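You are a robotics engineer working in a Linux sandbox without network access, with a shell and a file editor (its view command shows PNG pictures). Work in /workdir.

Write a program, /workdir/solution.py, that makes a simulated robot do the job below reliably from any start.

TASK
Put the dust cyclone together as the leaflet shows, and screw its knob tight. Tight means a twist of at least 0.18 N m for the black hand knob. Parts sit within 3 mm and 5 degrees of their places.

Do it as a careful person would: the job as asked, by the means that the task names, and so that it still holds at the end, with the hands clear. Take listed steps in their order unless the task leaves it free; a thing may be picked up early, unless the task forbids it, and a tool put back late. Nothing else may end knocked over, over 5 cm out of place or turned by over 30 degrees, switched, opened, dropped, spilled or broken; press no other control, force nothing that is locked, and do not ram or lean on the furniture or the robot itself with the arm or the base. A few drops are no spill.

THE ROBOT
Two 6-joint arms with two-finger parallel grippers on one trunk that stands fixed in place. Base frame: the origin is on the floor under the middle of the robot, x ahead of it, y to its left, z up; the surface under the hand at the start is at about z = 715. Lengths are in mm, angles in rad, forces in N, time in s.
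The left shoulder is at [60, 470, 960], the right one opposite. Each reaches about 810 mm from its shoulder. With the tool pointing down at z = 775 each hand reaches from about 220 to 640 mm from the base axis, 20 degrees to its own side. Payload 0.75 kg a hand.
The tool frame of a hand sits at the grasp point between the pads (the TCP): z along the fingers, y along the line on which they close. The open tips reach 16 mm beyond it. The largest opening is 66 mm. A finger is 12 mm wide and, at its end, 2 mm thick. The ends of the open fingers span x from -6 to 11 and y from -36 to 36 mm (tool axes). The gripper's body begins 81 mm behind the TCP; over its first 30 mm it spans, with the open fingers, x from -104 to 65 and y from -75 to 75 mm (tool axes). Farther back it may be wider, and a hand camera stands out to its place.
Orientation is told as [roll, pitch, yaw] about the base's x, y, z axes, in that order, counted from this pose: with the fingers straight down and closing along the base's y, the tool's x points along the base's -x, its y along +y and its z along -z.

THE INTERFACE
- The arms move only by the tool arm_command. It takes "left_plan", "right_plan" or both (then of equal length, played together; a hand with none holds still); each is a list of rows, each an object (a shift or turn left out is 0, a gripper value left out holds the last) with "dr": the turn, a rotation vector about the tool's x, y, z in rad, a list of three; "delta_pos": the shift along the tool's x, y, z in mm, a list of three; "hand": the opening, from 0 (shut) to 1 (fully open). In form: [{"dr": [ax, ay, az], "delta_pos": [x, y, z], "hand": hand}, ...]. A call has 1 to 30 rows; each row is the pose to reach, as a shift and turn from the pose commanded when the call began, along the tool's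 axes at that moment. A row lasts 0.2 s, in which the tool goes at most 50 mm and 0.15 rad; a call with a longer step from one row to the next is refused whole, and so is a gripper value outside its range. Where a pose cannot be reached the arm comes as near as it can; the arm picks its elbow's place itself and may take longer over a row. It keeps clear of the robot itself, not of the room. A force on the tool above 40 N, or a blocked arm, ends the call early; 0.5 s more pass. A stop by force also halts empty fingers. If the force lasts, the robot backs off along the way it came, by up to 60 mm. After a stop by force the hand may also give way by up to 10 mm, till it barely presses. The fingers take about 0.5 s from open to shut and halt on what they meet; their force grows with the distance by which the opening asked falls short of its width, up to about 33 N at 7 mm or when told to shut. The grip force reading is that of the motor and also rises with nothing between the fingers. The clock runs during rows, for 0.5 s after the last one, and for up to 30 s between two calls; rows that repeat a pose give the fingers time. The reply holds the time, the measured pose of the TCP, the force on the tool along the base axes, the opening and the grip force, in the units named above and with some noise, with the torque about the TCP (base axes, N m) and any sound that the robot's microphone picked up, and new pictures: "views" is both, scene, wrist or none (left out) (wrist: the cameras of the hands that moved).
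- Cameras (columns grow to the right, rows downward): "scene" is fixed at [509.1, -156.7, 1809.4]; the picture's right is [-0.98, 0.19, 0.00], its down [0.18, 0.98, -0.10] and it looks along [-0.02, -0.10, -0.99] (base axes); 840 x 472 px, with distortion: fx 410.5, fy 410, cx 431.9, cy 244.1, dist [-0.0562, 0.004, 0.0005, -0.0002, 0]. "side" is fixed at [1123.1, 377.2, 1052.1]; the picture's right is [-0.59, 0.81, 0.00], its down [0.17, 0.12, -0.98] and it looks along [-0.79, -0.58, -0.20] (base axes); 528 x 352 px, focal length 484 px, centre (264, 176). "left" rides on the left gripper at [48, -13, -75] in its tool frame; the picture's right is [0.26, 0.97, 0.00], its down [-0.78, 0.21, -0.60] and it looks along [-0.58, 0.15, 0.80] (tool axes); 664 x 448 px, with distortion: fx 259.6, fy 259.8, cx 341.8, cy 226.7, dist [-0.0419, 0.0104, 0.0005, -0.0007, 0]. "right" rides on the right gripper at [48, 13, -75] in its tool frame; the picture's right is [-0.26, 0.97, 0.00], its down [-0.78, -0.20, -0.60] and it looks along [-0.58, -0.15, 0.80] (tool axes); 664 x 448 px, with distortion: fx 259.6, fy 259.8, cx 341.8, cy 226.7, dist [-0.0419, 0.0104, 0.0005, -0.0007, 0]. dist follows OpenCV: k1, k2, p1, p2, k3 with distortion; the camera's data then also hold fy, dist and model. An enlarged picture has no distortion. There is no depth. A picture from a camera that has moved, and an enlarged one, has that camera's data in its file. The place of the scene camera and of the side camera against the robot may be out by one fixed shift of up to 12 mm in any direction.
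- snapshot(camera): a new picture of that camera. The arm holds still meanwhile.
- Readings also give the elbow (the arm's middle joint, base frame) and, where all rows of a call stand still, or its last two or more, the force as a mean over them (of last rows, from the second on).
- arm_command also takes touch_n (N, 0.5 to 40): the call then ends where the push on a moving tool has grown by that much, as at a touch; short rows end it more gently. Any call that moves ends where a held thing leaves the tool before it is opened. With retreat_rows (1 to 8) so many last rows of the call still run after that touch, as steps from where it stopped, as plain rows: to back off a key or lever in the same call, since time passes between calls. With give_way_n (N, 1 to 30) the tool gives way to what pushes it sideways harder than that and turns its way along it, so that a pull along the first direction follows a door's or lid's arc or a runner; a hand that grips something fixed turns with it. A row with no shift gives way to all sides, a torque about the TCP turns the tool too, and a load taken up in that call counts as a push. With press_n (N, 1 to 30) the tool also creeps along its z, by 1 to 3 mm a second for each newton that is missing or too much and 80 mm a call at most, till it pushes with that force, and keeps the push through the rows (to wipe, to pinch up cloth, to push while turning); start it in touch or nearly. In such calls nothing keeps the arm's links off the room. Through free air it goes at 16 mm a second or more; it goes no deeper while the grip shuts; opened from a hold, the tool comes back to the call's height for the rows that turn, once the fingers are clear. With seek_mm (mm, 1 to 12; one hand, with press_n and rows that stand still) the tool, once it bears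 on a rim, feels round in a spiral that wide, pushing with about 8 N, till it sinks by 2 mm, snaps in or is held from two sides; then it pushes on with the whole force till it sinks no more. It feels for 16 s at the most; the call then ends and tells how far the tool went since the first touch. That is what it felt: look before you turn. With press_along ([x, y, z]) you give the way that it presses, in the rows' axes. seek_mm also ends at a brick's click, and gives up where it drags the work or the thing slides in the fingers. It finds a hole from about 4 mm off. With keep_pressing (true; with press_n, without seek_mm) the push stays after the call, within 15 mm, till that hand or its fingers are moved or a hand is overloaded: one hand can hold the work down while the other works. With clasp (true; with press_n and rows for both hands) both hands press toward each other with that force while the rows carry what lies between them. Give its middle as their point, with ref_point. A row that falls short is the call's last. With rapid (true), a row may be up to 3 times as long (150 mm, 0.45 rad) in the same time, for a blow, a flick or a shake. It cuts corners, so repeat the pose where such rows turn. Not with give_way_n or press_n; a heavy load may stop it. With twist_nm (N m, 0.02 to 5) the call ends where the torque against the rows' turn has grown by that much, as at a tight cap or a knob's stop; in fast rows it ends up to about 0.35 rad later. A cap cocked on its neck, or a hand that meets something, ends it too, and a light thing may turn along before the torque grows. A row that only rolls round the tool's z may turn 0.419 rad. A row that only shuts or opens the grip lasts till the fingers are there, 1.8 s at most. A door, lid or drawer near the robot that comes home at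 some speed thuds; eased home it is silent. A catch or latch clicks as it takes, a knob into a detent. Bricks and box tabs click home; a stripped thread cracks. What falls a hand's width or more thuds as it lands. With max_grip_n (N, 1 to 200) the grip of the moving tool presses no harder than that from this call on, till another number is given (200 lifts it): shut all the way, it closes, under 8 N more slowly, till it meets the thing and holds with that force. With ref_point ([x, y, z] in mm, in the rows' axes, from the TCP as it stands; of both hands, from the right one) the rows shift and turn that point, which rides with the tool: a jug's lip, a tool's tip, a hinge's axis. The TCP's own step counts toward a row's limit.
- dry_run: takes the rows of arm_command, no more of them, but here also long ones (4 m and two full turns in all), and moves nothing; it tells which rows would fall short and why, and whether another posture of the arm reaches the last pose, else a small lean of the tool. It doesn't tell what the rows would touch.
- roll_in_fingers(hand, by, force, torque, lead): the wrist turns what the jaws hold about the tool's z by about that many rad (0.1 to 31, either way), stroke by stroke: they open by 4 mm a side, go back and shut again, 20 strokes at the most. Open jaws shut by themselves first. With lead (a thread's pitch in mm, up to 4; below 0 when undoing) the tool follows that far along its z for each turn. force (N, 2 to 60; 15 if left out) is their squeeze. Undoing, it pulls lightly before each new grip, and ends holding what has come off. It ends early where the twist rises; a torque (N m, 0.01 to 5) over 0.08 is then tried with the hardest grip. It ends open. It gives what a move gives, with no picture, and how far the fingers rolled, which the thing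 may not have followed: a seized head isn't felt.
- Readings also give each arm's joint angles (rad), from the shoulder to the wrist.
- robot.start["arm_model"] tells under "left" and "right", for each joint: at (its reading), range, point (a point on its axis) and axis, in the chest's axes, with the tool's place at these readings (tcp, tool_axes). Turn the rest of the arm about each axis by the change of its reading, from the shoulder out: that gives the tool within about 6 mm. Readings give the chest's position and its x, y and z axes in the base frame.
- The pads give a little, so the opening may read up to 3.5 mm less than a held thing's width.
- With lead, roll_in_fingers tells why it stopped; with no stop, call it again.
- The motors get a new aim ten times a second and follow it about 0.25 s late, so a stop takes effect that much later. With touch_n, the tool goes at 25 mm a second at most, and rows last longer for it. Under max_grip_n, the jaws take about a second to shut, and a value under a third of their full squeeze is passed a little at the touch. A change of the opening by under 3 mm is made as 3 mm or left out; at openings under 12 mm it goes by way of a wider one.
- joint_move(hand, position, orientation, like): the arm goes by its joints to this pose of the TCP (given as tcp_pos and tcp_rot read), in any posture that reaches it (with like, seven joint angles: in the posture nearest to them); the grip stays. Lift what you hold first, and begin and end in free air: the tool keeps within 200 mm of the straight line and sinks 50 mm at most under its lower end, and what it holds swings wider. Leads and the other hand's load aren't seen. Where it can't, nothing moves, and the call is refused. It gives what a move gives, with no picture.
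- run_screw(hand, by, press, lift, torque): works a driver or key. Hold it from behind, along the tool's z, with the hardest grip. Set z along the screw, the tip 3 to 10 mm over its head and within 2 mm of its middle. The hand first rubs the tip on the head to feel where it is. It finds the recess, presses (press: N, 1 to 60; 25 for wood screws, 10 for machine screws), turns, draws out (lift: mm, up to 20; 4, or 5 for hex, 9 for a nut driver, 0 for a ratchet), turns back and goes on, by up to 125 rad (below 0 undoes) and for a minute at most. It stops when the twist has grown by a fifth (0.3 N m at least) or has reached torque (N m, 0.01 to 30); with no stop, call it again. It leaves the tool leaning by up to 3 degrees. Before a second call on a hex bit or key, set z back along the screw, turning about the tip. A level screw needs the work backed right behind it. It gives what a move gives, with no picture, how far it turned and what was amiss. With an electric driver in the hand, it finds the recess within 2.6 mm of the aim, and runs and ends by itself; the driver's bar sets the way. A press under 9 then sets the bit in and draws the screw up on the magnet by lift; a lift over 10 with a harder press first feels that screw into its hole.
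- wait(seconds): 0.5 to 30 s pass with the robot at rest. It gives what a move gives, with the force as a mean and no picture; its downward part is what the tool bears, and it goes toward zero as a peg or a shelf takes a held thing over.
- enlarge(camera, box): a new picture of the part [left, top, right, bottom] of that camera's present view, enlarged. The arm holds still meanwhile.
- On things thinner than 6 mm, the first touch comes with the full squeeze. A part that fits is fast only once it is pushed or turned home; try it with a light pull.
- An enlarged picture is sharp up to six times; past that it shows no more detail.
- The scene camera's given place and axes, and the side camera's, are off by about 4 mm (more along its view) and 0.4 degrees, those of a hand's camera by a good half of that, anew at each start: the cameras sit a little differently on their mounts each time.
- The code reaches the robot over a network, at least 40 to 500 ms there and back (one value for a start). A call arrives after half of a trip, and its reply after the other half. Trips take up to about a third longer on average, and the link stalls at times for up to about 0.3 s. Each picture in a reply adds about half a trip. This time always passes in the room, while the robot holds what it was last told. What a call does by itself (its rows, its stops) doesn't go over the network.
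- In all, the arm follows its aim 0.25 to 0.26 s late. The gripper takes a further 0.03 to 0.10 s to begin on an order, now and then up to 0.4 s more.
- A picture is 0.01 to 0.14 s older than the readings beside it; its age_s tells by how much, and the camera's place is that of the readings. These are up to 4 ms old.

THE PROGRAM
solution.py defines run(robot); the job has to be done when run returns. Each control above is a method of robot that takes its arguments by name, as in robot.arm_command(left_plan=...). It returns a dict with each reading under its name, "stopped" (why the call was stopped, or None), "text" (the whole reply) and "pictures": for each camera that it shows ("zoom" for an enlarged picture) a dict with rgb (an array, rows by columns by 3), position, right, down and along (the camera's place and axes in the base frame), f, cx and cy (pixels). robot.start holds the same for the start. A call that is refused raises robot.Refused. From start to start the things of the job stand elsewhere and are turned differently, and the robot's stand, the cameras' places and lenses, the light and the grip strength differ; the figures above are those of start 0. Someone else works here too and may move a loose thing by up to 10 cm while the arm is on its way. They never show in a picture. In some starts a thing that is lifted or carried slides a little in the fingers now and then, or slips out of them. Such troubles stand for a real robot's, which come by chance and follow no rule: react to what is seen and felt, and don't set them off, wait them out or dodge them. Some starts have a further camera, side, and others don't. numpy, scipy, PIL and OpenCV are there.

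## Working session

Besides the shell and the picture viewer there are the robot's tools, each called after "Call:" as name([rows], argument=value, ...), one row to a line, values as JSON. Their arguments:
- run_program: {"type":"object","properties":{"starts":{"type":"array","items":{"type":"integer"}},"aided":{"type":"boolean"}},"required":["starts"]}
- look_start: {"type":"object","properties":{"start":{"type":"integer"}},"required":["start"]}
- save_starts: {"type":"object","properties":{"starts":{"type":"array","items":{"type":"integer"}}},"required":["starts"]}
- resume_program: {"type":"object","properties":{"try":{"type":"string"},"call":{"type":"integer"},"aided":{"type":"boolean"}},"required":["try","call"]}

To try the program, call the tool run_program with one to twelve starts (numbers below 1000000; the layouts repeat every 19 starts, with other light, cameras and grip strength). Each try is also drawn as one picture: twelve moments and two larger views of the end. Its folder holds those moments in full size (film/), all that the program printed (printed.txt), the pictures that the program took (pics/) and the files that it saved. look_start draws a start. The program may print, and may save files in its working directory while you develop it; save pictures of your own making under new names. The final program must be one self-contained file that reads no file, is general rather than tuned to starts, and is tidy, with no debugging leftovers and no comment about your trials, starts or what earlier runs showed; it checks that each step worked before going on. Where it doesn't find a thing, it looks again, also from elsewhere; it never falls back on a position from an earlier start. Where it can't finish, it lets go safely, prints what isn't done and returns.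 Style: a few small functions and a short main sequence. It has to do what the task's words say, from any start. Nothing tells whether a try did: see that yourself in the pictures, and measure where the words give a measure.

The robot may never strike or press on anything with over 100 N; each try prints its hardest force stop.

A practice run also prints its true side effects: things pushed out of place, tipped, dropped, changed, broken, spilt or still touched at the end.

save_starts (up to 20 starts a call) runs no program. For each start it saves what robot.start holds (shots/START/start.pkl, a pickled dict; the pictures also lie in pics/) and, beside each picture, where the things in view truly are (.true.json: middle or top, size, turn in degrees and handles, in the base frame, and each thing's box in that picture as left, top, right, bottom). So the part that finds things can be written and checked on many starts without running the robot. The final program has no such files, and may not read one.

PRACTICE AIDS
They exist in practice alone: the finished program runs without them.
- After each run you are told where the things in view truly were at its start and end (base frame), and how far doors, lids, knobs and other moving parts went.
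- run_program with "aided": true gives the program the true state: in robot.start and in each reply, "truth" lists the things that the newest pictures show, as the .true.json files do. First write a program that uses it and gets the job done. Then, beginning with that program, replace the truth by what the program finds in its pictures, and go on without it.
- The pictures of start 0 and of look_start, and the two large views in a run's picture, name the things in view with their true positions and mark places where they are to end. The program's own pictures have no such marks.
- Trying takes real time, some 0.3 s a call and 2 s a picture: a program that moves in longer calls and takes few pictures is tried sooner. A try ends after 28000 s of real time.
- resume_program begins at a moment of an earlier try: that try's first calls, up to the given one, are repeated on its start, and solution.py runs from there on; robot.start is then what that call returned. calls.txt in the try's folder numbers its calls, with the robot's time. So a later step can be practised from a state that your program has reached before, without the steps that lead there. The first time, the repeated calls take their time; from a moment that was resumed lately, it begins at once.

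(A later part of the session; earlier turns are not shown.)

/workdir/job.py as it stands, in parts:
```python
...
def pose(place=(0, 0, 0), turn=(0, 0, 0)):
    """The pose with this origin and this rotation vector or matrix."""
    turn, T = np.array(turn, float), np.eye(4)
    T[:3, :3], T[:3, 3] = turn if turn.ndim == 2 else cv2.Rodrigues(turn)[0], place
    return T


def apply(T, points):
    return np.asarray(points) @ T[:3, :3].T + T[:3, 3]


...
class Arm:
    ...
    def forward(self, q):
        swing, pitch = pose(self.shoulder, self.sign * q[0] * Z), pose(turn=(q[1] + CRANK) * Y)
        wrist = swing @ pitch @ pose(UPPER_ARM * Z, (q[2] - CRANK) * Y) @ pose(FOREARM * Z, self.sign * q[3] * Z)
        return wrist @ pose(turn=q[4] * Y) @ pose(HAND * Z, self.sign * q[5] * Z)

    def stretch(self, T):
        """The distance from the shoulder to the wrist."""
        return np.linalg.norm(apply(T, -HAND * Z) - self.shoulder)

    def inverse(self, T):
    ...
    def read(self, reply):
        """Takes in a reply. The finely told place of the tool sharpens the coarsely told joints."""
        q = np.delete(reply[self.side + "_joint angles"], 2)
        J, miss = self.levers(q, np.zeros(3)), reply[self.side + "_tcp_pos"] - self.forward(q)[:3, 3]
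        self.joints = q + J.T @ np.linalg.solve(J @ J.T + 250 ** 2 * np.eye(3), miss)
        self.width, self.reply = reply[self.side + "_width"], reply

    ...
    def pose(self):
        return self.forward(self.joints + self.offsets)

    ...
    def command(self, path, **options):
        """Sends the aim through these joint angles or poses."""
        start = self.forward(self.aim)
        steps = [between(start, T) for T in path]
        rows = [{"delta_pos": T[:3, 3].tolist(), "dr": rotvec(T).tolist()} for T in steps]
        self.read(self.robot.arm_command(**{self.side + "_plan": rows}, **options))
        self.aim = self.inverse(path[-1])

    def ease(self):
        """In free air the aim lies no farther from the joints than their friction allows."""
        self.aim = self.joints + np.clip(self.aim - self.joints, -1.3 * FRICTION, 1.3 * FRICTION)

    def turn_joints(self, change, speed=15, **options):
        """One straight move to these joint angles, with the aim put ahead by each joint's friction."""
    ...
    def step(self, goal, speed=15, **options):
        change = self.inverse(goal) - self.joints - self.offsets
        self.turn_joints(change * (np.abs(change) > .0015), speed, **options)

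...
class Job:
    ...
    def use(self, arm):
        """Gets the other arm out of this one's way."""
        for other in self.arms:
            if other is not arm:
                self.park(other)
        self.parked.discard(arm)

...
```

```bash
cd /workdir && cat runs/014*/printed.txt
```

```text
plain da [  52.1  287.2 -118.1   -1.7 -192.2 -793.5] dq [  46.5  284.4 -115.5   -3.4 -185.1 -784. ] lag [ 5.7  2.8 -2.5  1.7 -7.1 -9.5] [-5.3, 9.5, -1.5] 11.5
roll da [ 0.  0. -6. -0.  0.  0.] dq [ -0.1   2.4  -7.3  -0.   -4.9 -17. ] lag [ 5.7  0.5 -1.2  1.7 -2.2  7.5] [-3.0, 5.8, -0.4] 12.7
roll da [0. 0. 2. 0. 0. 0.] dq [ 1.3  0.5 -1.1 -1.3  5.5  0. ] lag [ 4.4 -0.1  1.9  3.  -7.6  7.5] [-5.3, 8.9, -0.8] 13.9
roll da [0. 0. 2. 0. 0. 0.] dq [-0.1  0.1 -0.2 -0.  -3.2  0. ] lag [ 4.5 -0.2  4.1  3.  -4.4  7.5] [-2.0, 4.7, -0.1] 15.1
roll da [0. 0. 2. 0. 0. 0.] dq [ 0.4 -0.1  0.1  0.1  1.1 -2. ] lag [ 4.2 -0.1  6.   2.9 -5.5  9.5] [-2.0, 4.2, 1.3] 16.4
roll da [0. 0. 2. 0. 0. 0.] dq [-0.1  0.3  0.   1.  -0.1 -3. ] lag [ 4.2 -0.4  7.9  1.9 -5.4 12.5] [0.1, -0.6, 2.0] 17.5
roll da [0. 0. 2. 0. 0. 0.] dq [ 0.8 -0.1  1.9  0.3 -3.   1. ] lag [ 3.4 -0.3  8.   1.6 -2.4 11.5] [3.2, -4.3, 2.0] 18.8
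roll da [0. 0. 2. 0. 0. 0.] dq [-0.4  0.3  0.   1.9 -0.1  2. ] lag [ 3.8 -0.6 10.  -0.3 -2.3  9.5] [1.5, -1.4, 1.8] 20.0
roll da [0. 0. 2. 0. 0. 0.] dq [-0.3 -0.   1.8 -0.1  1.9 -5. ] lag [ 4.1 -0.6 10.2 -0.2 -4.2 14.5] [3.4, -2.7, 2.2] 21.2
roll da [ 0.  0. -8.  0. -0.  0.] dq [-0.  -0.2  0.6 -5.   1.6  8. ] lag [ 4.1 -0.3  1.6  4.8 -5.8  6.5] [-1.0, 5.2, -0.6] 22.5
roll da [0. 0. 0. 0. 2. 0.] dq [ 0.1  0.1 -0.3  7.  -3.3 -1. ] lag [ 4.  -0.4  1.9 -2.2 -0.5  7.5] [0.5, -1.1, 1.5] 23.8
roll da [0. 0. 0. 0. 2. 0.] dq [ 0.3  0.2 -0.  -3.9  4.9 -4. ] lag [ 3.7 -0.6  1.9  1.7 -3.4 11.5] [-2.3, 4.7, 0.0] 25.0
roll da [0. 0. 0. 0. 2. 0.] dq [ 1.4  0.4 -0.2  1.8 -3.3  0. ] lag [ 2.3 -1.   2.1 -0.1  2.  11.5] [3.1, -3.0, 1.3] 26.3
roll da [0. 0. 0. 0. 2. 0.] dq [-0.2 -0.3  0.3 -2.1  3.4  5. ] lag [ 2.5 -0.7  1.8  2.   0.6  6.5] [0.3, 0.1, 0.4] 27.5
roll da [0. 0. 0. 0. 2. 0.] dq [ 0.3  0.1  0.5 -2.9  5.4  0. ] lag [ 2.1 -0.8  1.2  4.9 -2.8  6.5] [-0.8, 2.0, 0.4] 28.7
roll da [ 0.  0.  0.  0. -2.  0.] dq [-0.3  0.1 -0.7  2.9 -3.6 -1. ] lag [ 2.4 -0.9  1.9  2.  -1.2  7.5] [-2.0, 2.3, -0.8] 29.9
roll da [ 0.  0.  0.  0. -2.  0.] dq [ 0.4  0.4  0.4  0.1 -3.8  0. ] lag [ 2.  -1.3  1.5  1.8  0.5  7.5] [1.0, 1.3, 0.6] 31.1
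roll da [ 0.  0.  0.  0. -2.  0.] dq [-0.4 -0.1 -0.2 -1.1  3.8  0. ] lag [ 2.4 -1.2  1.7  3.  -5.3  7.5] [-2.7, 4.3, 0.8] 32.4
roll da [ 0.  0.  0.  0. -2.  0.] dq [ 0.2  0.5 -0.4  0.1 -6.8 -2. ] lag [ 2.2 -1.8  2.2  2.9 -0.5  9.5] [-0.6, 2.0, -0.1] 33.6
roll da [ 0.  0.  0.  0. -2.  0.] dq [ 0.1 -0.1 -0.1  3.  -0.  -2. ] lag [ 2.1 -1.7  2.3 -0.1 -2.5 11.5] [-2.0, 4.0, -0.8] 34.8
roll da [0. 0. 0. 2. 0. 0.] dq [-0.1  0.  -0.  -2.  -2.   2. ] lag [ 2.2 -1.7  2.3  3.9 -0.5  9.5] [-1.0, 1.8, 0.2] 36.0
roll da [0. 0. 0. 2. 0. 0.] dq [ 0.2 -0.  -0.3  2.1 -0.3  0. ] lag [ 2.  -1.6  2.6  3.8 -0.2  9.5] [0.1, 1.0, 0.9] 37.2
roll da [0. 0. 0. 2. 0. 0.] dq [ 0.2  0.1  0.3  5.1  5.2 -2. ] lag [ 1.8 -1.7  2.4  0.7 -5.4 11.5] [-2.1, 3.7, 0.2] 38.5
roll da [0. 0. 0. 2. 0. 0.] dq [ 0.1 -0.   0.   0.  -3.   2. ] lag [ 1.7 -1.7  2.4  2.7 -2.4  9.5] [-3.1, 4.5, -0.8] 39.7
roll da [0. 0. 0. 2. 0. 0.] dq [-0.2  0.2 -0.4  1.9  2.6  3. ] lag [ 1.9 -1.8  2.7  2.7 -5.1  6.5] [-1.5, 3.2, -0.6] 40.9
roll da [ 0.  0.  0. -2.  0.  0.] dq [ 0.2  0.6 -1.2 -1.9 -0.6 -5. ] lag [ 1.7 -2.4  3.9  2.7 -4.4 11.5] [-1.9, 3.3, -0.1] 42.1
roll da [ 0.  0.  0. -2.  0.  0.] dq [-0.2 -0.3 -0.1 -3.1 -1.9  5. ] lag [ 1.9 -2.1  4.   3.8 -2.5  6.5] [-1.8, 2.7, -0.2] 43.4
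roll da [ 0.  0.  0. -2.  0.  0.] dq [ 0.3 -0.1 -0.2  0.1  4.9 -3. ] lag [ 1.6 -2.   4.2  1.6 -7.4  9.5] [-4.8, 5.5, -1.5] 44.6
roll da [ 0.  0.  0. -2.  0.  0.] dq [ 0.   0.3 -0.  -4.  -3.2  0. ] lag [ 1.5 -2.4  4.2  3.6 -4.3  9.5] [-0.1, 1.8, 0.2] 45.8
roll da [ 0.  0.  0. -2.  0.  0.] dq [-0.4 -0.2  0.1  1.8 -3.8  2. ] lag [ 1.9 -2.1  4.  -0.2 -0.5  7.5] [-0.4, 0.2, -0.5] 47.1
joint da [ 0.  0. -6. -0.  0.  0.] dq [ 0.1  8.4 -0.5  0.   3.9  1. ] lag [  1.9 -10.5  -1.5  -0.2  -4.4   6.5] [-1.1, 2.4, 0.9] 48.1
joint da [0. 0. 2. 0. 0. 0.] dq [-0.2  1.3  0.  -0.1  0.9  0. ] lag [  2.1 -11.8   0.4  -0.1  -5.3   6.5] [0.6, 0.9, 2.3] 49.1
joint da [0. 0. 2. 0. 0. 0.] dq [ 0.  -0.2  1.1  0.  -1.6  0. ] lag [  2.1 -11.6   1.3  -0.2  -3.7   6.5] [2.2, -2.8, 1.0] 50.1
joint da [0. 0. 2. 0. 0. 0.] dq [ 0.6  0.5  6.4 -0.5 -5.   0. ] lag [  1.4 -12.   -3.1   0.4   1.4   6.5] [1.9, -2.8, 2.6] 51.1
joint da [0. 0. 2. 0. 0. 0.] dq [-0.2  0.2  6.5 -0.1 -3.5  0. ] lag [  1.6 -12.2  -7.6   0.4   4.8   6.5] [3.1, -4.0, 2.2] 52.1
joint da [0. 0. 2. 0. 0. 0.] dq [ 0.6 -0.   0.2 -1.8  5.2  0. ] lag [  1.  -12.2  -5.8   2.2  -0.3   6.5] [-1.5, 1.1, 1.7] 53.1
joint da [0. 0. 2. 0. 0. 0.] dq [ 0.1  0.1  0.5  0.  -1.7  0. ] lag [  0.9 -12.3  -4.3   2.1   1.3   6.5] [1.7, -2.3, 3.2] 54.1
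joint da [0. 0. 2. 0. 0. 0.] dq [-0.2 -0.   2.4 -0.1 -1.5  0. ] lag [  1.1 -12.3  -4.7   2.2   2.8   6.5] [2.6, -3.3, 2.0] 55.1
joint da [ 0.  0. -8.  0.  0.  0.] dq [ 0.4 -0.4 -0.8  0.1  8.4  0. ] lag [  0.8 -11.9 -11.9   2.1  -5.5   6.5] [-6.6, 9.0, -0.5] 56.2
joint da [0. 0. 0. 0. 2. 0.] dq [-0.  -0.1 -0.2 -0.  -0.1  0. ] lag [  0.8 -11.9 -11.7   2.1  -3.4   6.5] [-3.9, 4.7, -0.5] 57.2
joint da [0. 0. 0. 0. 2. 0.] dq [ 0.1  0.6 -1.2  0.   0.4  0. ] lag [  0.7 -12.4 -10.5   2.1  -1.8   6.5] [-3.4, 5.7, 0.7] 58.2
joint da [0. 0. 0. 0. 2. 0.] dq [ 0.1  0.2 -0.1  0.1 -1.2  0. ] lag [  0.6 -12.6 -10.4   2.    1.4   6.5] [-0.2, 2.0, 0.4] 59.2
joint da [0. 0. 0. 0. 2. 0.] dq [0. 0. 0. 0. 0. 0.] lag [  0.6 -12.6 -10.4   2.    3.4   6.5] [-1.3, 1.8, 0.5] 60.1
joint da [0. 0. 0. 0. 2. 0.] dq [0.1 0.1 0.1 0.  0.  0. ] lag [  0.5 -12.7 -10.5   2.    5.3   6.5] [0.2, 1.9, 0.5] 61.2
joint da [ 0.  0.  0.  0. -2.  0.] dq [0. 0. 0. 0. 0. 0.] lag [  0.5 -12.7 -10.5   2.    3.3   6.5] [0.0, 1.5, 0.7] 62.2
joint da [ 0.  0.  0.  0. -2.  0.] dq [-0.   0.8 -0.7 -0.   6.   0. ] lag [  0.5 -13.5  -9.9   2.   -4.7   6.5] [-4.7, 7.6, -1.0] 63.2
joint da [ 0.  0.  0.  0. -2.  0.] dq [ 0.1 -0.1 -0.1  0.  -0.1  0. ] lag [  0.4 -13.4  -9.7   2.   -6.7   6.5] [-5.7, 7.2, -0.3] 64.2
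joint da [ 0.  0.  0.  0. -2.  0.] dq [-0.1  0.  -0.3 -0.1 -8.2  0. ] lag [  0.5 -13.4  -9.5   2.   -0.4   6.5] [-1.6, 2.0, 1.0] 65.2
joint da [ 0.  0.  0.  0. -2.  0.] dq [-0.   0.1  0.   0.  -0.   0. ] lag [  0.5 -13.5  -9.5   2.   -2.4   6.5] [-0.9, 2.1, 0.7] 66.2
joint da [0. 0. 0. 2. 0. 0.] dq [0. 0. 0. 0. 0. 0.] lag [  0.5 -13.5  -9.5   4.   -2.4   6.5] [-2.8, 4.5, 0.1] 67.2
joint da [0. 0. 0. 2. 0. 0.] dq [-0. -0. -0.  5. -4.  0.] lag [  0.6 -13.5  -9.5   1.    1.6   6.5] [1.6, -1.4, 1.0] 68.2
joint da [0. 0. 0. 2. 0. 0.] dq [ 0.2  0.   0.3  0.1 -0.8  2. ] lag [  0.4 -13.6  -9.8   3.    2.4   4.5] [-0.1, 0.7, -0.3] 69.2
joint da [0. 0. 0. 2. 0. 0.] dq [0.1 0.1 0.1 0.  0.  0. ] lag [  0.3 -13.7  -9.9   4.9   2.4   4.5] [0.3, -0.4, 0.7] 70.2
joint da [0. 0. 0. 2. 0. 0.] dq [-0. -0.  0. -0.  1.  2.] lag [  0.3 -13.7  -9.9   6.9   1.3   2.5] [-2.1, 3.0, 0.2] 71.2
joint da [ 0.  0.  0. -2.  0.  0.] dq [ 0.1  0.  -0.1  0.  -0.1  0. ] lag [  0.2 -13.7  -9.8   4.9   1.5   2.5] [-1.7, 2.2, -0.5] 72.2
joint da [ 0.  0.  0. -2.  0.  0.] dq [0. 0. 0. 0. 0. 0.] lag [  0.2 -13.7  -9.8   2.9   1.5   2.5] [-1.2, 2.8, -1.0] 73.2
joint da [ 0.  0.  0. -2.  0.  0.] dq [0. 0. 0. 0. 0. 0.] lag [  0.2 -13.7  -9.8   0.9   1.5   2.5] [0.0, 0.5, -0.2] 74.2
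joint da [ 0.  0.  0. -2.  0.  0.] dq [-0.6  0.1  0.1 -1.2  0.   0. ] lag [  0.9 -13.8  -9.9   0.1   1.4   2.5] [0.6, -1.0, 1.8] 75.2
joint da [ 0.  0.  0. -2.  0.  0.] dq [ 0.6 -0.  -0.  -1.8 -0.   0. ] lag [  0.3 -13.8  -9.9  -0.1   1.4   2.5] [1.2, -1.7, 0.4] 76.2
```

```bash
cd /workdir && cat > solution.py <<'E'
import sys,os,time,pickle; sys.path.insert(0,'/workdir')
import hooks
from job import *
def run(robot):
    J=Job(robot); arm=J.arms[0]; J.use(arm)
    def show(tag,f):
        q0=arm.joints.copy(); p0=arm.pose; f()
        print(tag,'dq',np.round((arm.joints-q0)*1000,1),'dp',np.round(arm.pose[:3,3]-p0[:3,3],1),'lag',np.round((arm.aim-arm.joints)*1000,1),arm.reply['left_wrist_force'])
    T=pose([350,60,900],-.85*Z)@pose(turn=np.pi*Y); q0=arm.inverse(T); a=arm.aim
    arm.command([arm.forward(a+(q0-a)*s) for s in np.arange(1,26)/25])
    for i in range(5): show('wait',lambda:arm.read(robot.wait(seconds=1)))
    for i in range(10): show('zero',lambda:arm.command([T]))
    for i in range(5): show('zero5',lambda:arm.command([T]*5))
    for i in range(14):
        T=T@pose(.3*X); show('x.3',lambda:arm.command([T]))
    for i in range(14):
        T=T@pose(.3*Y); show('y.3',lambda:arm.command([T]))
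E

```

```text
(no output)
```

Call:
run_program(starts=[17], aided=true)

```text
start 17: the program ran to its end; ended at 68 s after 51 calls; force stops 0; side effects: none; picture: runs/015_start17/film.png
truly, at the start (base frame, mm): orange cone middle [410.0, 70.0, 749.0], turned 94.0 degrees; pleated filter middle [335.0, 213.0, 753.0], turned 10.0 degrees; mesh sleeve middle [395.0, -120.0, 753.0], turned 4.0 degrees; clear dome middle [365.0, -225.0, 774.0], turned -90.0 degrees; black hand knob middle [384.0, 135.0, 737.0], turned -119.0 degrees; cyclone foot middle [354.0, -20.0, 797.0], turned -90.0 degrees; grey job board middle [335.0, -20.0, 729.0], turned -90.0 degrees; black hand vacuum plug middle [545.0, -50.0, 734.0], turned -25.0 degrees; hand vacuum cord middle [526.0, -325.0, 721.0]; grit crumb middle [626.0, 61.0, 718.0], turned -130.0 degrees; steel parts dish middle [650.0, 225.0, 723.0], turned 94.0 degrees
truly, at the end (base frame, mm): orange cone middle [410.0, 70.0, 749.0], turned 94.0 degrees; pleated filter middle [335.0, 213.0, 753.0], turned 10.0 degrees; mesh sleeve middle [395.0, -120.0, 753.0], turned 4.0 degrees; clear dome middle [365.0, -225.0, 774.0], turned -90.0 degrees; black hand knob middle [384.0, 135.0, 737.0], turned -119.0 degrees; cyclone foot middle [354.0, -20.0, 797.0], turned -90.0 degrees; grey job board middle [335.0, -20.0, 729.0], turned -90.0 degrees; black hand vacuum plug middle [545.0, -50.0, 734.0], turned -25.0 degrees; grit crumb by the sockets middle [589.0, 173.0, 718.0], turned 22.0 degrees; cyclone leaflet middle [342.0, -550.0, 848.0], turned -96.0 degrees; grit crumb middle [626.0, 61.0, 718.0], turned -130.0 degrees; hand vacuum cord middle [526.0, -325.0, 721.0]; steel parts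 dish middle [650.0, 225.0, 723.0], turned 94.0 degrees; hand vacuum switch middle [711.0, -350.0, 864.0], turned to -11.0 degrees (shut -11.0, open 11.0); silver hand vacuum middle [634.0, -343.0, 797.0], turned 85.0 degrees; yellow desk fan middle [698.0, -552.0, 862.0], turned 89.0 degrees
truly, parts that move: hand vacuum switch turns from -11 (shut) to 11 (open) degrees: -11 at the start, -11 to -11 on the way, -11 at the end; dust cup release button slides from 0 (shut) to 3 (open) mm: -0 at the start, -0 to -0 on the way, -0 at the end; fan rotor turns from 0 (shut) to 360 (open) degrees: -0 at the start, -0 to -0 on the way, -0 at the end
.2 -7.5 11.5  2.7 -3.4 -2.1] [4.0, -4.7, 0.7]
x.3 dq [ 0.6 -0.5  1.3 -0.5 -0.4  0. ] dp [-0.3  0.1 -0.1] lag [ 1.7 -8.1 12.1  3.3 -3.8 -2. ] [3.4, -5.3, 1.3]
x.3 dq [0.  0.1 0.2 0.  0.1 0. ] dp [-0.1  0.1 -0.1] lag [ 1.7 -9.3 13.7  3.3 -4.7 -1.9] [3.4, -3.8, 1.3]
x.3 dq [0.1 0.1 0.1 0.  0.  0. ] dp [-0.1 -0.  -0.1] lag [  1.7 -10.4  15.4   3.2  -5.5  -1.9] [2.9, -3.8, 1.5]
x.3 dq [-0.1 -0.5  3.3 -0.1 -0.5  0. ] dp [-0.4  0.7 -0.7] lag [  1.9 -11.   13.9   3.3  -5.8  -1.8] [4.6, -6.1, 1.0]
x.3 dq [ 0.  -0.5  1.3  0.  -0.4  0. ] dp [-0.2  0.2 -0.1] lag [  1.9 -11.6  14.5   3.3  -6.2  -1.7] [5.2, -6.0, -0.1]
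x.3 dq [0.  0.1 0.2 0.  0.1 0. ] dp [-0.1  0.1 -0.1] lag [  1.9 -12.7  16.1   3.2  -7.1  -1.7] [4.0, -5.4, 0.3]
x.3 dq [ 0.  -0.3  6.   0.  -3.1  0. ] dp [-0.6  0.9 -1.6] lag [  2.  -13.5  11.9   3.2  -4.9  -1.6] [5.8, -8.0, 0.3]
y.3 dq [ 0.1 -0.5  1.1  0.  -0.4  0. ] dp [-0.2  0.1 -0.1] lag [  1.3 -13.   11.    3.2  -4.5  -2.2] [6.1, -7.9, -0.2]
y.3 dq [ 0.1 -0.   0.4  0.  -1.6  0. ] dp [ 0.1 -0.2 -0.1] lag [  0.6 -13.1  10.7   3.2  -3.   -2.8] [5.9, -8.0, 0.3]
y.3 dq [ 0.1 -0.2  3.2  0.  -1.5  0. ] dp [-0.4  0.4 -0.8] lag [ -0.1 -13.    7.7   3.1  -1.5  -3.4] [5.8, -7.6, 0.1]
y.3 dq [-0.1 -0.   0.1 -0.   0.1  0. ] dp [ 0.   0.1 -0. ] lag [ -0.6 -13.1   7.8   3.1  -1.7  -4. ] [5.1, -7.8, -0.1]
y.3 dq [ 0.  -0.5  1.   0.  -0.2  0. ] dp [-0.1  0.2 -0. ] lag [ -1.3 -12.7   7.    3.1  -1.5  -4.6] [5.6, -8.0, 0.8]
y.3 dq [ 0.  -0.1  0.2  0.   0.2  0. ] dp [-0.1  0.1 -0. ] lag [ -1.9 -12.7   7.    3.1  -1.8  -5.2] [6.5, -7.5, -1.0]
y.3 dq [-0.1 -0.2  0.1 -0.   0.1  0. ] dp [0.  0.1 0.1] lag [ -2.4 -12.6   7.1   3.2  -2.   -5.8] [1.5, -2.2, -0.6]
y.3 dq [ 0.  -0.   0.   0.  -1.9 -2. ] dp [ 0.2 -0.3 -0. ] lag [ -3.  -12.7   7.2   3.1  -0.1  -4.4] [4.8, -6.4, -0.4]
y.3 dq [ 0.4 -0.6  1.3 -1.9 -0.3  0. ] dp [-0.   0.3 -0.1] lag [ -4.  -12.2   6.2   5.    0.1  -5. ] [4.6, -7.3, 0.5]
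y.3 dq [-0.1 -0.   0.1 -0.   0.1  0. ] dp [ 0.   0.1 -0. ] lag [ -4.5 -12.3   6.2   5.   -0.1  -5.6] [3.6, -6.8, 0.0]
y.3 dq [-0.1 -0.7  0.6 -0.  -0.1 -1. ] dp [-0.   0.1  0.2] lag [ -5.  -11.7   5.8   5.1  -0.1  -5.2] [5.2, -8.0, -0.7]
y.3 dq [-0.2 -0.2  1.2 -0.1 -0.6 -2. ] dp [-0.   0.2 -0.2] lag [ -5.4 -11.5   4.8   5.1   0.4  -3.8] [2.9, -6.0, 0.4]
y.3 dq [-0.  -0.1  0.3 -0.   0.3  0. ] dp [-0.1  0.1 -0. ] lag [ -6.  -11.5   4.7   5.2   0.1  -4.4] [1.1, -1.9, -1.0]
y.3 dq [-0.6 -0.2  0.1  0.5  3.2  0. ] dp [-0.2  0.7  0.1] lag [ -6.  -11.4   4.8   4.6  -3.2  -5. ] [0.7, -1.9, -2.3]
```

```bash
cd /workdir && head -22 runs/015*/printed.txt
```

```text
wait dq [ 0.5  0.4 -0.8 -0.6 -7.4 -2. ] dp [ 0.9 -1.4  0. ] lag [ 5.   2.3 -0.5  3.2 -0.3 -4.5] [0.0, 0.6, 0.9]
wait dq [ 0.2  0.2  0.   0.1 -0.1  0. ] dp [-0.1 -0.1 -0.1] lag [ 4.8  2.2 -0.5  3.1 -0.2 -4.5] [-0.3, 1.2, 0.9]
wait dq [0.1 0.1 0.1 0.  0.  0. ] dp [-0.1 -0.  -0.1] lag [ 4.7  2.1 -0.6  3.1 -0.3 -4.5] [-0.1, 1.6, 0.5]
wait dq [ 0.2 -0.1  0.5  0.1 -1.5  0. ] dp [ 0.  -0.2 -0.1] lag [ 4.5  2.1 -1.1  3.   1.3 -4.5] [-0.9, 0.7, 1.3]
wait dq [ 0.2  0.2  0.   0.1 -0.1  0. ] dp [-0.1 -0.1 -0.1] lag [ 4.3  2.  -1.1  2.9  1.3 -4.5] [-0.7, 0.8, 1.0]
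zero dq [0.1 0.1 0.1 0.  0.  0. ] dp [-0.1 -0.  -0.1] lag [ 4.2  1.9 -1.2  2.9  1.3 -4.5] [0.1, 1.0, 0.4]
zero dq [0. 0. 0. 0. 0. 0.] dp [0. 0. 0.] lag [ 4.2  1.9 -1.2  2.9  1.3 -4.5] [0.0, 0.7, 1.2]
zero dq [ 0.4  0.4 -0.2  0.1 -0.3  0. ] dp [-0.1 -0.2 -0.1] lag [ 3.9  1.5 -1.1  2.8  1.6 -4.5] [0.7, 0.5, 0.2]
zero dq [0. 0. 0. 0. 0. 0.] dp [0. 0. 0.] lag [ 3.9  1.5 -1.1  2.8  1.6 -4.5] [-0.7, 0.2, 0.5]
zero dq [ 0.1 -0.   0.1  0.   0.1  0. ] dp [-0.1 -0.  -0. ] lag [ 3.7  1.5 -1.1  2.7  1.5 -4.5] [0.0, -0.4, 0.8]
zero dq [ 0.6  0.1  0.  -0.5 -0.   0. ] dp [-0.2 -0.1 -0.1] lag [ 3.2  1.4 -1.2  3.3  1.6 -4.5] [0.1, 1.0, 0.1]
zero dq [ 0.2  0.  -0.   0.1 -0.   0. ] dp [-0.1 -0.1  0. ] lag [ 3.   1.4 -1.2  3.2  1.6 -4.5] [-0.2, 0.8, 0.6]
zero dq [-0.   0.1  0.   0.  -0.   0. ] dp [-0.   0.  -0.1] lag [ 3.   1.2 -1.2  3.2  1.6 -4.5] [0.0, 0.0, 0.7]
zero dq [0. 0. 0. 0. 0. 0.] dp [0. 0. 0.] lag [ 3.   1.2 -1.2  3.2  1.6 -4.5] [-0.5, 0.8, 1.0]
zero dq [ 0.1 -0.   0.1  0.   0.1 -2. ] dp [-0.1 -0.  -0. ] lag [ 2.9  1.3 -1.3  3.1  1.6 -2.5] [-0.4, -0.2, -0.2]
zero5 dq [ 0.1  0.2 -0.1  0.  -0.1  0. ] dp [-0.  -0.1 -0.1] lag [ 2.8  1.1 -1.2  3.1  1.7 -2.5] [-0.6, 0.9, 0.8]
zero5 dq [ 0.1 -0.   0.1  0.   0.1  0. ] dp [-0.1 -0.  -0. ] lag [ 2.7  1.1 -1.3  3.1  1.6 -2.5] [-0.8, 0.0, 1.0]
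zero5 dq [ 0.2  0.2  0.   0.1 -0.1  0. ] dp [-0.1 -0.1 -0.1] lag [ 2.5  0.9 -1.3  3.   1.7 -2.5] [-0.5, 0.5, 0.8]
zero5 dq [0. 0. 0. 0. 0. 0.] dp [0. 0. 0.] lag [ 2.5  0.9 -1.3  3.   1.7 -2.5] [0.1, 0.9, 0.0]
zero5 dq [0.3 0.7 0.1 0.1 0.6 0. ] dp [-0.3  0.1 -0.4] lag [ 2.2  0.2 -1.3  2.9  1.  -2.5] [-1.1, 0.1, 0.6]
x.3 dq [ 0.1  0.  -0.1  0.  -0.1  0. ] dp [-0.  -0.1  0. ] lag [ 2.1 -0.9  0.6  2.8  0.4 -2.4] [-0.5, 0.2, 0.3]
x.3 dq [0. 0. 0. 0. 0. 0.] dp [0. 0. 0.] lag [ 2.2 -2.   2.5  2.8 -0.4 -2.4] [0.3, 0.5, -0.1]
```

```bash
cd /workdir && cat > solution.py <<'E'
import sys,os,time,pickle; sys.path.insert(0,'/workdir')
import hooks
from job import *
def run(robot):
    J=Job(robot); arm=J.arms[0]; J.use(arm)
    goal=pose([350,40,900],-.85*Z)@pose(turn=np.pi*Y); q0=arm.inverse(goal); a=arm.aim; print(arm.stretch(goal))
    arm.command([arm.forward(a+(q0-a)*s) for s in np.arange(1,16)/15])
    rng=np.random.default_rng(1); point=np.array([2,0,50.])
    def waits(n):
        out=[]
        for i in range(n):
            q=arm.joints; arm.read(robot.wait(seconds=.5)); out.append((arm.joints-q)[2:5]*1000)
        return np.round(np.transpose(out)).astype(int).tolist()
    for i in range(10):
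        g=pose(rng.normal(size=3)*4)@goal; arm.step(g,[15,1.5][i%2]); m=apply(arm.pose,point)-apply(g,point); w=waits(5)
        print('miss',m,w,'then',apply(arm.pose,point)-apply(g,point),'lag',np.round((arm.aim-arm.joints)*1000))
        arm.ease()
    for i in range(6):
        arm.step(goal); arm.ease(); arm.turn_joints(np.zeros(6)); waits(2); q=arm.joints
        arm.turn_joints(np.array([0,.018,0,0,0,0]),[15,1.5][i%2]); d=(arm.joints-q)*1000; w=waits(3)
        print('sink',d.round(),w,((arm.joints-q)*1000).round()); arm.ease()
E
```

```text
(no output)
```

Call:
run_program(starts=[17,8], aided=true)

```text
start 17: the program ran to its end; ended at 155 s after 111 calls; force stops 0; side effects: none; picture: runs/016_start17/film.png
truly, at the start (base frame, mm): orange cone middle [410.0, 70.0, 749.0], turned 94.0 degrees; pleated filter middle [335.0, 213.0, 753.0], turned 10.0 degrees; mesh sleeve middle [395.0, -120.0, 753.0], turned 4.0 degrees; clear dome middle [365.0, -225.0, 774.0], turned -90.0 degrees; black hand knob middle [384.0, 135.0, 737.0], turned -119.0 degrees; cyclone foot middle [354.0, -20.0, 797.0], turned -90.0 degrees; grey job board middle [335.0, -20.0, 729.0], turned -90.0 degrees; black hand vacuum plug middle [545.0, -50.0, 734.0], turned -25.0 degrees; hand vacuum cord middle [526.0, -325.0, 721.0]; grit crumb middle [626.0, 61.0, 718.0], turned -130.0 degrees; steel parts dish middle [650.0, 225.0, 723.0], turned 94.0 degrees
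truly, at the end (base frame, mm): orange cone middle [410.0, 70.0, 749.0], turned 94.0 degrees; pleated filter middle [335.0, 213.0, 753.0], turned 10.0 degrees; mesh sleeve middle [395.0, -120.0, 753.0], turned 4.0 degrees; clear dome middle [365.0, -225.0, 774.0], turned -90.0 degrees; black hand knob middle [384.0, 135.0, 737.0], turned -119.0 degrees; cyclone foot middle [354.0, -20.0, 797.0], turned -90.0 degrees; grey job board middle [335.0, -20.0, 729.0], turned -90.0 degrees; black hand vacuum plug middle [545.0, -50.0, 734.0], turned -25.0 degrees; cyclone leaflet middle [342.0, -550.0, 848.0], turned -96.0 degrees; grit crumb middle [626.0, 61.0, 718.0], turned -130.0 degrees; grit crumb by the sockets middle [589.0, 190.0, 717.0], turned -29.0 degrees; hand vacuum cord middle [526.0, -325.0, 721.0]; hand vacuum switch middle [711.0, -350.0, 864.0], turned to -11.0 degrees (shut -11.0, open 11.0); steel parts dish middle [650.0, 225.0, 723.0], turned 94.0 degrees; silver hand vacuum middle [634.0, -343.0, 797.0], turned 85.0 degrees; yellow desk fan middle [698.0, -552.0, 862.0], turned 89.0 degrees
truly, parts that move: hand vacuum switch turns from -11 (shut) to 11 (open) degrees: -11 at the start, -11 to -11 on the way, -11 at the end; dust cup release button slides from 0 (shut) to 3 (open) mm: -0 at the start, -0 to -0 on the way, -0 at the end; fan rotor turns from 0 (shut) to 360 (open) degrees: -0 at the start, -0 to -0 on the way, -0 at the end
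537.0810460256441
miss [ 1.29 -0.29  0.81] [[0, 0, -1, 0, 0], [0, 0, 0, 0, 0], [0, 0, 0, 0, 0]] then [ 0.83 -1.43  1.34] lag [ 4. -1. -0. -0. -5. -0.]
miss [ 1.84  1.13 -4.11] [[3, 1, 1, 1, 1], [0, 0, 0, 0, 0], [-1, 0, 0, -1, 0]] then [ 0.89  1.75 -3.95] lag [  8. -15.   1.   0.   2.   6.]
miss [-0.08  1.   -1.63] [[-2, 0, -1, 0, 0], [0, 0, 0, 0, -2], [0, 0, 0, 0, 0]] then [ 0.64  0.25 -1.13] lag [-1.  5. -1.  5. -2. -7.]
miss [-1.72  0.03 -2.49] [[0, -1, 0, 0, -1], [0, 0, 0, 0, 0], [0, 0, 0, 0, 0]] then [-0.72 -0.27 -1.95] lag [-6.  4. -2.  4. -1. -5.]
miss [ 0.78 -0.08 -1.94] [[3, 1, 0, 1, 0], [0, 0, 0, 0, 0], [-4, 0, 0, 0, 0]] then [-0.2   0.14 -2.75] lag [  4. -19.  11.  -0.  -6.   5.]
miss [-2.62  0.83 -0.18] [[0, 0, 0, 0, 0], [-2, 0, 0, 0, 0], [0, 0, 1, 0, 0]] then [-1.56  0.65  0.81] lag [-7.  2. -9.  2. -2. -8.]
miss [-0.18 -1.52 -0.48] [[5, 1, 0, 1, 0], [2, 0, 0, 0, 0], [-4, 0, 0, 0, 0]] then [-1.45 -1.31 -1.22] lag [  1. -16.  11.   4.  -5.   3.]
miss [-0.27 -0.41 -2.31] [[1, 1, 1, 1, 0], [0, 0, 0, 0, 1], [0, -1, 0, 0, 0]] then [ 0.1   0.16 -1.7 ] lag [ -3. -13.   4.  -2.   1.  -3.]
miss [-0.66  1.09  0.2 ] [[-2, 0, -1, 0, -1], [0, 0, 0, 0, 0], [0, 0, 0, 0, 0]] then [-0.3   0.01  0.48] lag [ 3. 10. -4. -1. -1.  6.]
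miss [-0.05 -2.25 -1.96] [[0, 1, 1, 0, 1], [0, 0, 0, 0, 0], [0, 0, 0, 0, 0]] then [-0.14 -1.43 -1.84] lag [ -7. -18.  13.   6.  -3.  -2.]
sink [-0. 16.  0. -0.  5.  0.] [[0, 0, -1], [1, 0, 0], [-1, 0, 0]] [-1. 17. -0.  0.  4.  0.]
sink [-1. 10.  3. -1. -8.  0.] [[0, 1, 0], [0, 0, 0], [0, 0, 0]] [-1. 11.  5. -1. -7.  0.]
sink [-0. 22. -4. -0.  9.  0.] [[0, -1, 0], [0, 0, 1], [0, 0, 0]] [-1. 23. -6.  0.  9.  0.]
sink [-0. 12.  1. -0. -8.  0.] [[0, 0, 0], [0, 0, 0], [0, -1, 0]] [-0. 12.  1. -0. -8.  0.]
sink [-0. 12. -0. -0.  2.  0.] [[0, 0, 0], [0, 0, 0], [-4, 0, 0]] [-0. 12.  0. -0. -2.  0.]
sink [-1. 15.  1.  2.  4.  0.] [[-1, 0, 0], [0, 0, 0], [0, 0, 0]] [-1. 15.  0.  2.  4.  0.]

start 8: the program ran to its end; ended at 134 s after 111 calls; force stops 0; side effects: none; picture: runs/016_start8/film.png
truly, at the start (base frame, mm): orange cone middle [274.0, 93.0, 749.0], turned 38.0 degrees; pleated filter middle [398.0, -6.0, 753.0], turned -76.0 degrees; mesh sleeve middle [400.0, -229.0, 753.0], turned 77.0 degrees; clear dome middle [315.0, -342.0, 774.0], turned -99.0 degrees; black hand knob middle [429.0, 133.0, 737.0], turned 167.0 degrees; cyclone foot middle [354.0, -120.0, 797.0], turned -90.0 degrees; grey job board middle [335.0, -120.0, 729.0], turned -90.0 degrees; black hand vacuum plug middle [545.0, -150.0, 734.0], turned -25.0 degrees; hand vacuum cord middle [526.0, -425.0, 721.0]
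truly, at the end (base frame, mm): orange cone middle [274.0, 93.0, 749.0], turned 38.0 degrees; pleated filter middle [398.0, -6.0, 753.0], turned -76.0 degrees; mesh sleeve middle [400.0, -229.0, 753.0], turned 77.0 degrees; clear dome middle [315.0, -342.0, 774.0], turned -99.0 degrees; black hand knob middle [429.0, 133.0, 737.0], turned 167.0 degrees; cyclone foot middle [354.0, -120.0, 797.0], turned -90.0 degrees; grey job board middle [335.0, -120.0, 729.0], turned -90.0 degrees; grit crumb by the sockets middle [589.0, 73.0, 718.0], turned 22.0 degrees; black hand vacuum plug middle [545.0, -150.0, 734.0], turned -25.0 degrees; steel parts dish middle [650.0, 125.0, 723.0], turned 94.0 degrees; hand vacuum cord middle [526.0, -425.0, 721.0]; cyclone leaflet middle [339.0, -649.0, 848.0], turned -90.0 degrees; hand vacuum switch middle [711.0, -450.0, 864.0], turned to -11.0 degrees (shut -11.0, open 11.0); silver hand vacuum middle [634.0, -443.0, 797.0], turned 85.0 degrees; dust cup release button middle [712.0, -424.0, 826.0], slid to -0.0 (shut 0.0, open 3.0); fan speed knob middle [770.0, -594.0, 975.0], turned to 0.0 degrees (shut 0.0, open 100.0)
truly, parts that move: hand vacuum switch turns from -11 (shut) to 11 (open) degrees: -11 at the start, -11 to -11 on the way, -11 at the end; dust cup release button slides from 0 (shut) to 3 (open) mm: -0 at the start, -0 to -0 on the way, -0 at the end; fan speed knob turns from 0 (shut) to 100 (open) degrees: 0 at the start, 0 to 0 on the way, 0 at the end
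537.2169952635527
miss [ 1.1  -0.45 -1.05] [[1, 0, 0, 1, 0], [0, 0, 0, 0, 0], [0, 0, 0, 0, 0]] then [ 1.04  0.06 -0.8 ] lag [ -3. -15.  12.  -0.  -5.  -9.]
miss [ 0.22  0.86 -4.46] [[0, 0, 1, 0, 0], [0, 0, 0, 0, 0], [0, 0, 0, 0, 0]] then [-0.54  0.76 -3.79] lag [  4. -18.   6.   0.  -2.   3.]
miss [-1.03  1.37 -0.06] [[-3, -1, 0, -1, 0], [0, 0, 0, 0, 0], [0, 1, 0, 0, 0]] then [-0.18  0.75 -0.04] lag [-4.  7.  0. -1. -7.  1.]
miss [-0.31  0.3  -1.22] [[-1, 0, -1, -1, -1], [0, 0, 0, 0, 0], [0, 0, 1, 0, -1]] then [ 0.33 -0.15 -1.09] lag [-4.  3.  3.  1. -5.  9.]
miss [ 0.49 -0.47 -3.13] [[5, 1, 0, 0, 1], [0, 0, 0, 0, 0], [-4, 0, 0, 0, 0]] then [-0.71 -0.38 -3.2 ] lag [  3. -16.   5.  -0.   2.   4.]
miss [-0.65 -0.63  0.2 ] [[0, -1, 0, 0, -2], [0, 0, 0, 0, 0], [0, 0, 0, 0, 1]] then [ 0.17 -0.91  0.32] lag [-5.  7.  1.  0. -2. -3.]
miss [ 0.46 -1.05 -2.59] [[0, 1, 0, 0, 1], [0, 2, 0, 0, 0], [0, 0, 0, 0, 0]] then [-0.47 -1.27 -1.84] lag [  3. -18.  13.  -2.  -5.   6.]
miss [-0.05 -0.16 -1.64] [[1, 0, 1, 0, 0], [0, 0, 0, 0, 0], [0, 0, 0, 0, 0]] then [-0.1   0.5  -1.28] lag [ -5. -10.   1.  -2.   3.  -3.]
miss [-2.09 -0.17  1.44] [[-2, -1, 0, 0, -1], [0, 0, 0, 0, 0], [2, 0, 0, 0, 0]] then [-1.85 -0.8   1.58] lag [ 2. 15. -8.  1.  1.  3.]
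miss [ 0.07  0.01 -1.98] [[7, 1, 0, 0, 0], [-2, 0, 0, 0, 0], [-5, -2, 0, 0, 0]] then [ 0.76  0.53 -0.53] lag [-4. -7. -2. -2.  7. -5.]
sink [-1. 19. -1.  1.  5.  0.] [[0, 0, 0], [-1, 0, 0], [0, 0, 0]] [-0. 19. -2. -0.  4.  0.]
sink [-1. 14. -2. -0.  2.  0.] [[0, 0, 0], [0, 0, 0], [-2, 0, 0]] [-0. 14. -1. -0.  0.  0.]
sink [-0. 12. -0. -0. -3.  0.] [[0, 0, 0], [0, 0, 0], [-1, 0, 0]] [-0. 13.  0. -0. -5.  0.]
sink [ 0. 16. -1.  0.  1.  0.] [[0, -1, 0], [0, 0, 0], [0, 0, 0]] [-0. 17. -2. -0.  1.  0.]
sink [ 0. 16. -2.  0.  4.  0.] [[0, 0, 0], [0, 0, 0], [-2, 0, 0]] [ 0. 16. -2.  0.  2.  0.]
sink [-0. 13.  0. -0. -2.  0.] [[0, 0, 0], [0, 0, 0], [0, 0, 0]] [-0. 14.  0. -0. -2.  0.]
```

```bash
cd /workdir && ls -la --time-style=full-iso runs/016*/printed.txt runs/016*/solution.py; cat runs/016*/printed.txt
```

```text
-rw-r--r-- 1 agent agent 1935 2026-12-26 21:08:58.098042620 +0000 runs/016_start17/printed.txt
-rw-r--r-- 1 agent agent 1178 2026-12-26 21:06:00.686920697 +0000 runs/016_start17/solution.py
-rw-r--r-- 1 agent agent 1936 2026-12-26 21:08:36.115041978 +0000 runs/016_start8/printed.txt
-rw-r--r-- 1 agent agent 1178 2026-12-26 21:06:01.897486923 +0000 runs/016_start8/solution.py
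537.0810460256441
miss [ 1.29 -0.29  0.81] [[0, 0, -1, 0, 0], [0, 0, 0, 0, 0], [0, 0, 0, 0, 0]] then [ 0.83 -1.43  1.34] lag [ 4. -1. -0. -0. -5. -0.]
miss [ 1.84  1.13 -4.11] [[3, 1, 1, 1, 1], [0, 0, 0, 0, 0], [-1, 0, 0, -1, 0]] then [ 0.89  1.75 -3.95] lag [  8. -15.   1.   0.   2.   6.]
miss [-0.08  1.   -1.63] [[-2, 0, -1, 0, 0], [0, 0, 0, 0, -2], [0, 0, 0, 0, 0]] then [ 0.64  0.25 -1.13] lag [-1.  5. -1.  5. -2. -7.]
miss [-1.72  0.03 -2.49] [[0, -1, 0, 0, -1], [0, 0, 0, 0, 0], [0, 0, 0, 0, 0]] then [-0.72 -0.27 -1.95] lag [-6.  4. -2.  4. -1. -5.]
miss [ 0.78 -0.08 -1.94] [[3, 1, 0, 1, 0], [0, 0, 0, 0, 0], [-4, 0, 0, 0, 0]] then [-0.2   0.14 -2.75] lag [  4. -19.  11.  -0.  -6.   5.]
miss [-2.62  0.83 -0.18] [[0, 0, 0, 0, 0], [-2, 0, 0, 0, 0], [0, 0, 1, 0, 0]] then [-1.56  0.65  0.81] lag [-7.  2. -9.  2. -2. -8.]
miss [-0.18 -1.52 -0.48] [[5, 1, 0, 1, 0], [2, 0, 0, 0, 0], [-4, 0, 0, 0, 0]] then [-1.45 -1.31 -1.22] lag [  1. -16.  11.   4.  -5.   3.]
miss [-0.27 -0.41 -2.31] [[1, 1, 1, 1, 0], [0, 0, 0, 0, 1], [0, -1, 0, 0, 0]] then [ 0.1   0.16 -1.7 ] lag [ -3. -13.   4.  -2.   1.  -3.]
miss [-0.66  1.09  0.2 ] [[-2, 0, -1, 0, -1], [0, 0, 0, 0, 0], [0, 0, 0, 0, 0]] then [-0.3   0.01  0.48] lag [ 3. 10. -4. -1. -1.  6.]
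miss [-0.05 -2.25 -1.96] [[0, 1, 1, 0, 1], [0, 0, 0, 0, 0], [0, 0, 0, 0, 0]] then [-0.14 -1.43 -1.84] lag [ -7. -18.  13.   6.  -3.  -2.]
sink [-0. 16.  0. -0.  5.  0.] [[0, 0, -1], [1, 0, 0], [-1, 0, 0]] [-1. 17. -0.  0.  4.  0.]
sink [-1. 10.  3. -1. -8.  0.] [[0, 1, 0], [0, 0, 0], [0, 0, 0]] [-1. 11.  5. -1. -7.  0.]
sink [-0. 22. -4. -0.  9.  0.] [[0, -1, 0], [0, 0, 1], [0, 0, 0]] [-1. 23. -6.  0.  9.  0.]
sink [-0. 12.  1. -0. -8.  0.] [[0, 0, 0], [0, 0, 0], [0, -1, 0]] [-0. 12.  1. -0. -8.  0.]
sink [-0. 12. -0. -0.  2.  0.] [[0, 0, 0], [0, 0, 0], [-4, 0, 0]] [-0. 12.  0. -0. -2.  0.]
sink [-1. 15.  1.  2.  4.  0.] [[-1, 0, 0], [0, 0, 0], [0, 0, 0]] [-1. 15.  0.  2.  4.  0.]
537.2169952635527
miss [ 1.1  -0.45 -1.05] [[1, 0, 0, 1, 0], [0, 0, 0, 0, 0], [0, 0, 0, 0, 0]] then [ 1.04  0.06 -0.8 ] lag [ -3. -15.  12.  -0.  -5.  -9.]
miss [ 0.22  0.86 -4.46] [[0, 0, 1, 0, 0], [0, 0, 0, 0, 0], [0, 0, 0, 0, 0]] then [-0.54  0.76 -3.79] lag [  4. -18.   6.   0.  -2.   3.]
miss [-1.03  1.37 -0.06] [[-3, -1, 0, -1, 0], [0, 0, 0, 0, 0], [0, 1, 0, 0, 0]] then [-0.18  0.75 -0.04] lag [-4.  7.  0. -1. -7.  1.]
miss [-0.31  0.3  -1.22] [[-1, 0, -1, -1, -1], [0, 0, 0, 0, 0], [0, 0, 1, 0, -1]] then [ 0.33 -0.15 -1.09] lag [-4.  3.  3.  1. -5.  9.]
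miss [ 0.49 -0.47 -3.13] [[5, 1, 0, 0, 1], [0, 0, 0, 0, 0], [-4, 0, 0, 0, 0]] then [-0.71 -0.38 -3.2 ] lag [  3. -16.   5.  -0.   2.   4.]
miss [-0.65 -0.63  0.2 ] [[0, -1, 0, 0, -2], [0, 0, 0, 0, 0], [0, 0, 0, 0, 1]] then [ 0.17 -0.91  0.32] lag [-5.  7.  1.  0. -2. -3.]
miss [ 0.46 -1.05 -2.59] [[0, 1, 0, 0, 1], [0, 2, 0, 0, 0], [0, 0, 0, 0, 0]] then [-0.47 -1.27 -1.84] lag [  3. -18.  13.  -2.  -5.   6.]
miss [-0.05 -0.16 -1.64] [[1, 0, 1, 0, 0], [0, 0, 0, 0, 0], [0, 0, 0, 0, 0]] then [-0.1   0.5  -1.28] lag [ -5. -10.   1.  -2.   3.  -3.]
miss [-2.09 -0.17  1.44] [[-2, -1, 0, 0, -1], [0, 0, 0, 0, 0], [2, 0, 0, 0, 0]] then [-1.85 -0.8   1.58] lag [ 2. 15. -8.  1.  1.  3.]
miss [ 0.07  0.01 -1.98] [[7, 1, 0, 0, 0], [-2, 0, 0, 0, 0], [-5, -2, 0, 0, 0]] then [ 0.76  0.53 -0.53] lag [-4. -7. -2. -2.  7. -5.]
sink [-1. 19. -1.  1.  5.  0.] [[0, 0, 0], [-1, 0, 0], [0, 0, 0]] [-0. 19. -2. -0.  4.  0.]
sink [-1. 14. -2. -0.  2.  0.] [[0, 0, 0], [0, 0, 0], [-2, 0, 0]] [-0. 14. -1. -0.  0.  0.]
sink [-0. 12. -0. -0. -3.  0.] [[0, 0, 0], [0, 0, 0], [-1, 0, 0]] [-0. 13.  0. -0. -5.  0.]
sink [ 0. 16. -1.  0.  1.  0.] [[0, -1, 0], [0, 0, 0], [0, 0, 0]] [-0. 17. -2. -0.  1.  0.]
sink [ 0. 16. -2.  0.  4.  0.] [[0, 0, 0], [0, 0, 0], [-2, 0, 0]] [ 0. 16. -2.  0.  2.  0.]
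sink [-0. 13.  0. -0. -2.  0.] [[0, 0, 0], [0, 0, 0], [0, 0, 0]] [-0. 14.  0. -0. -2.  0.]
```

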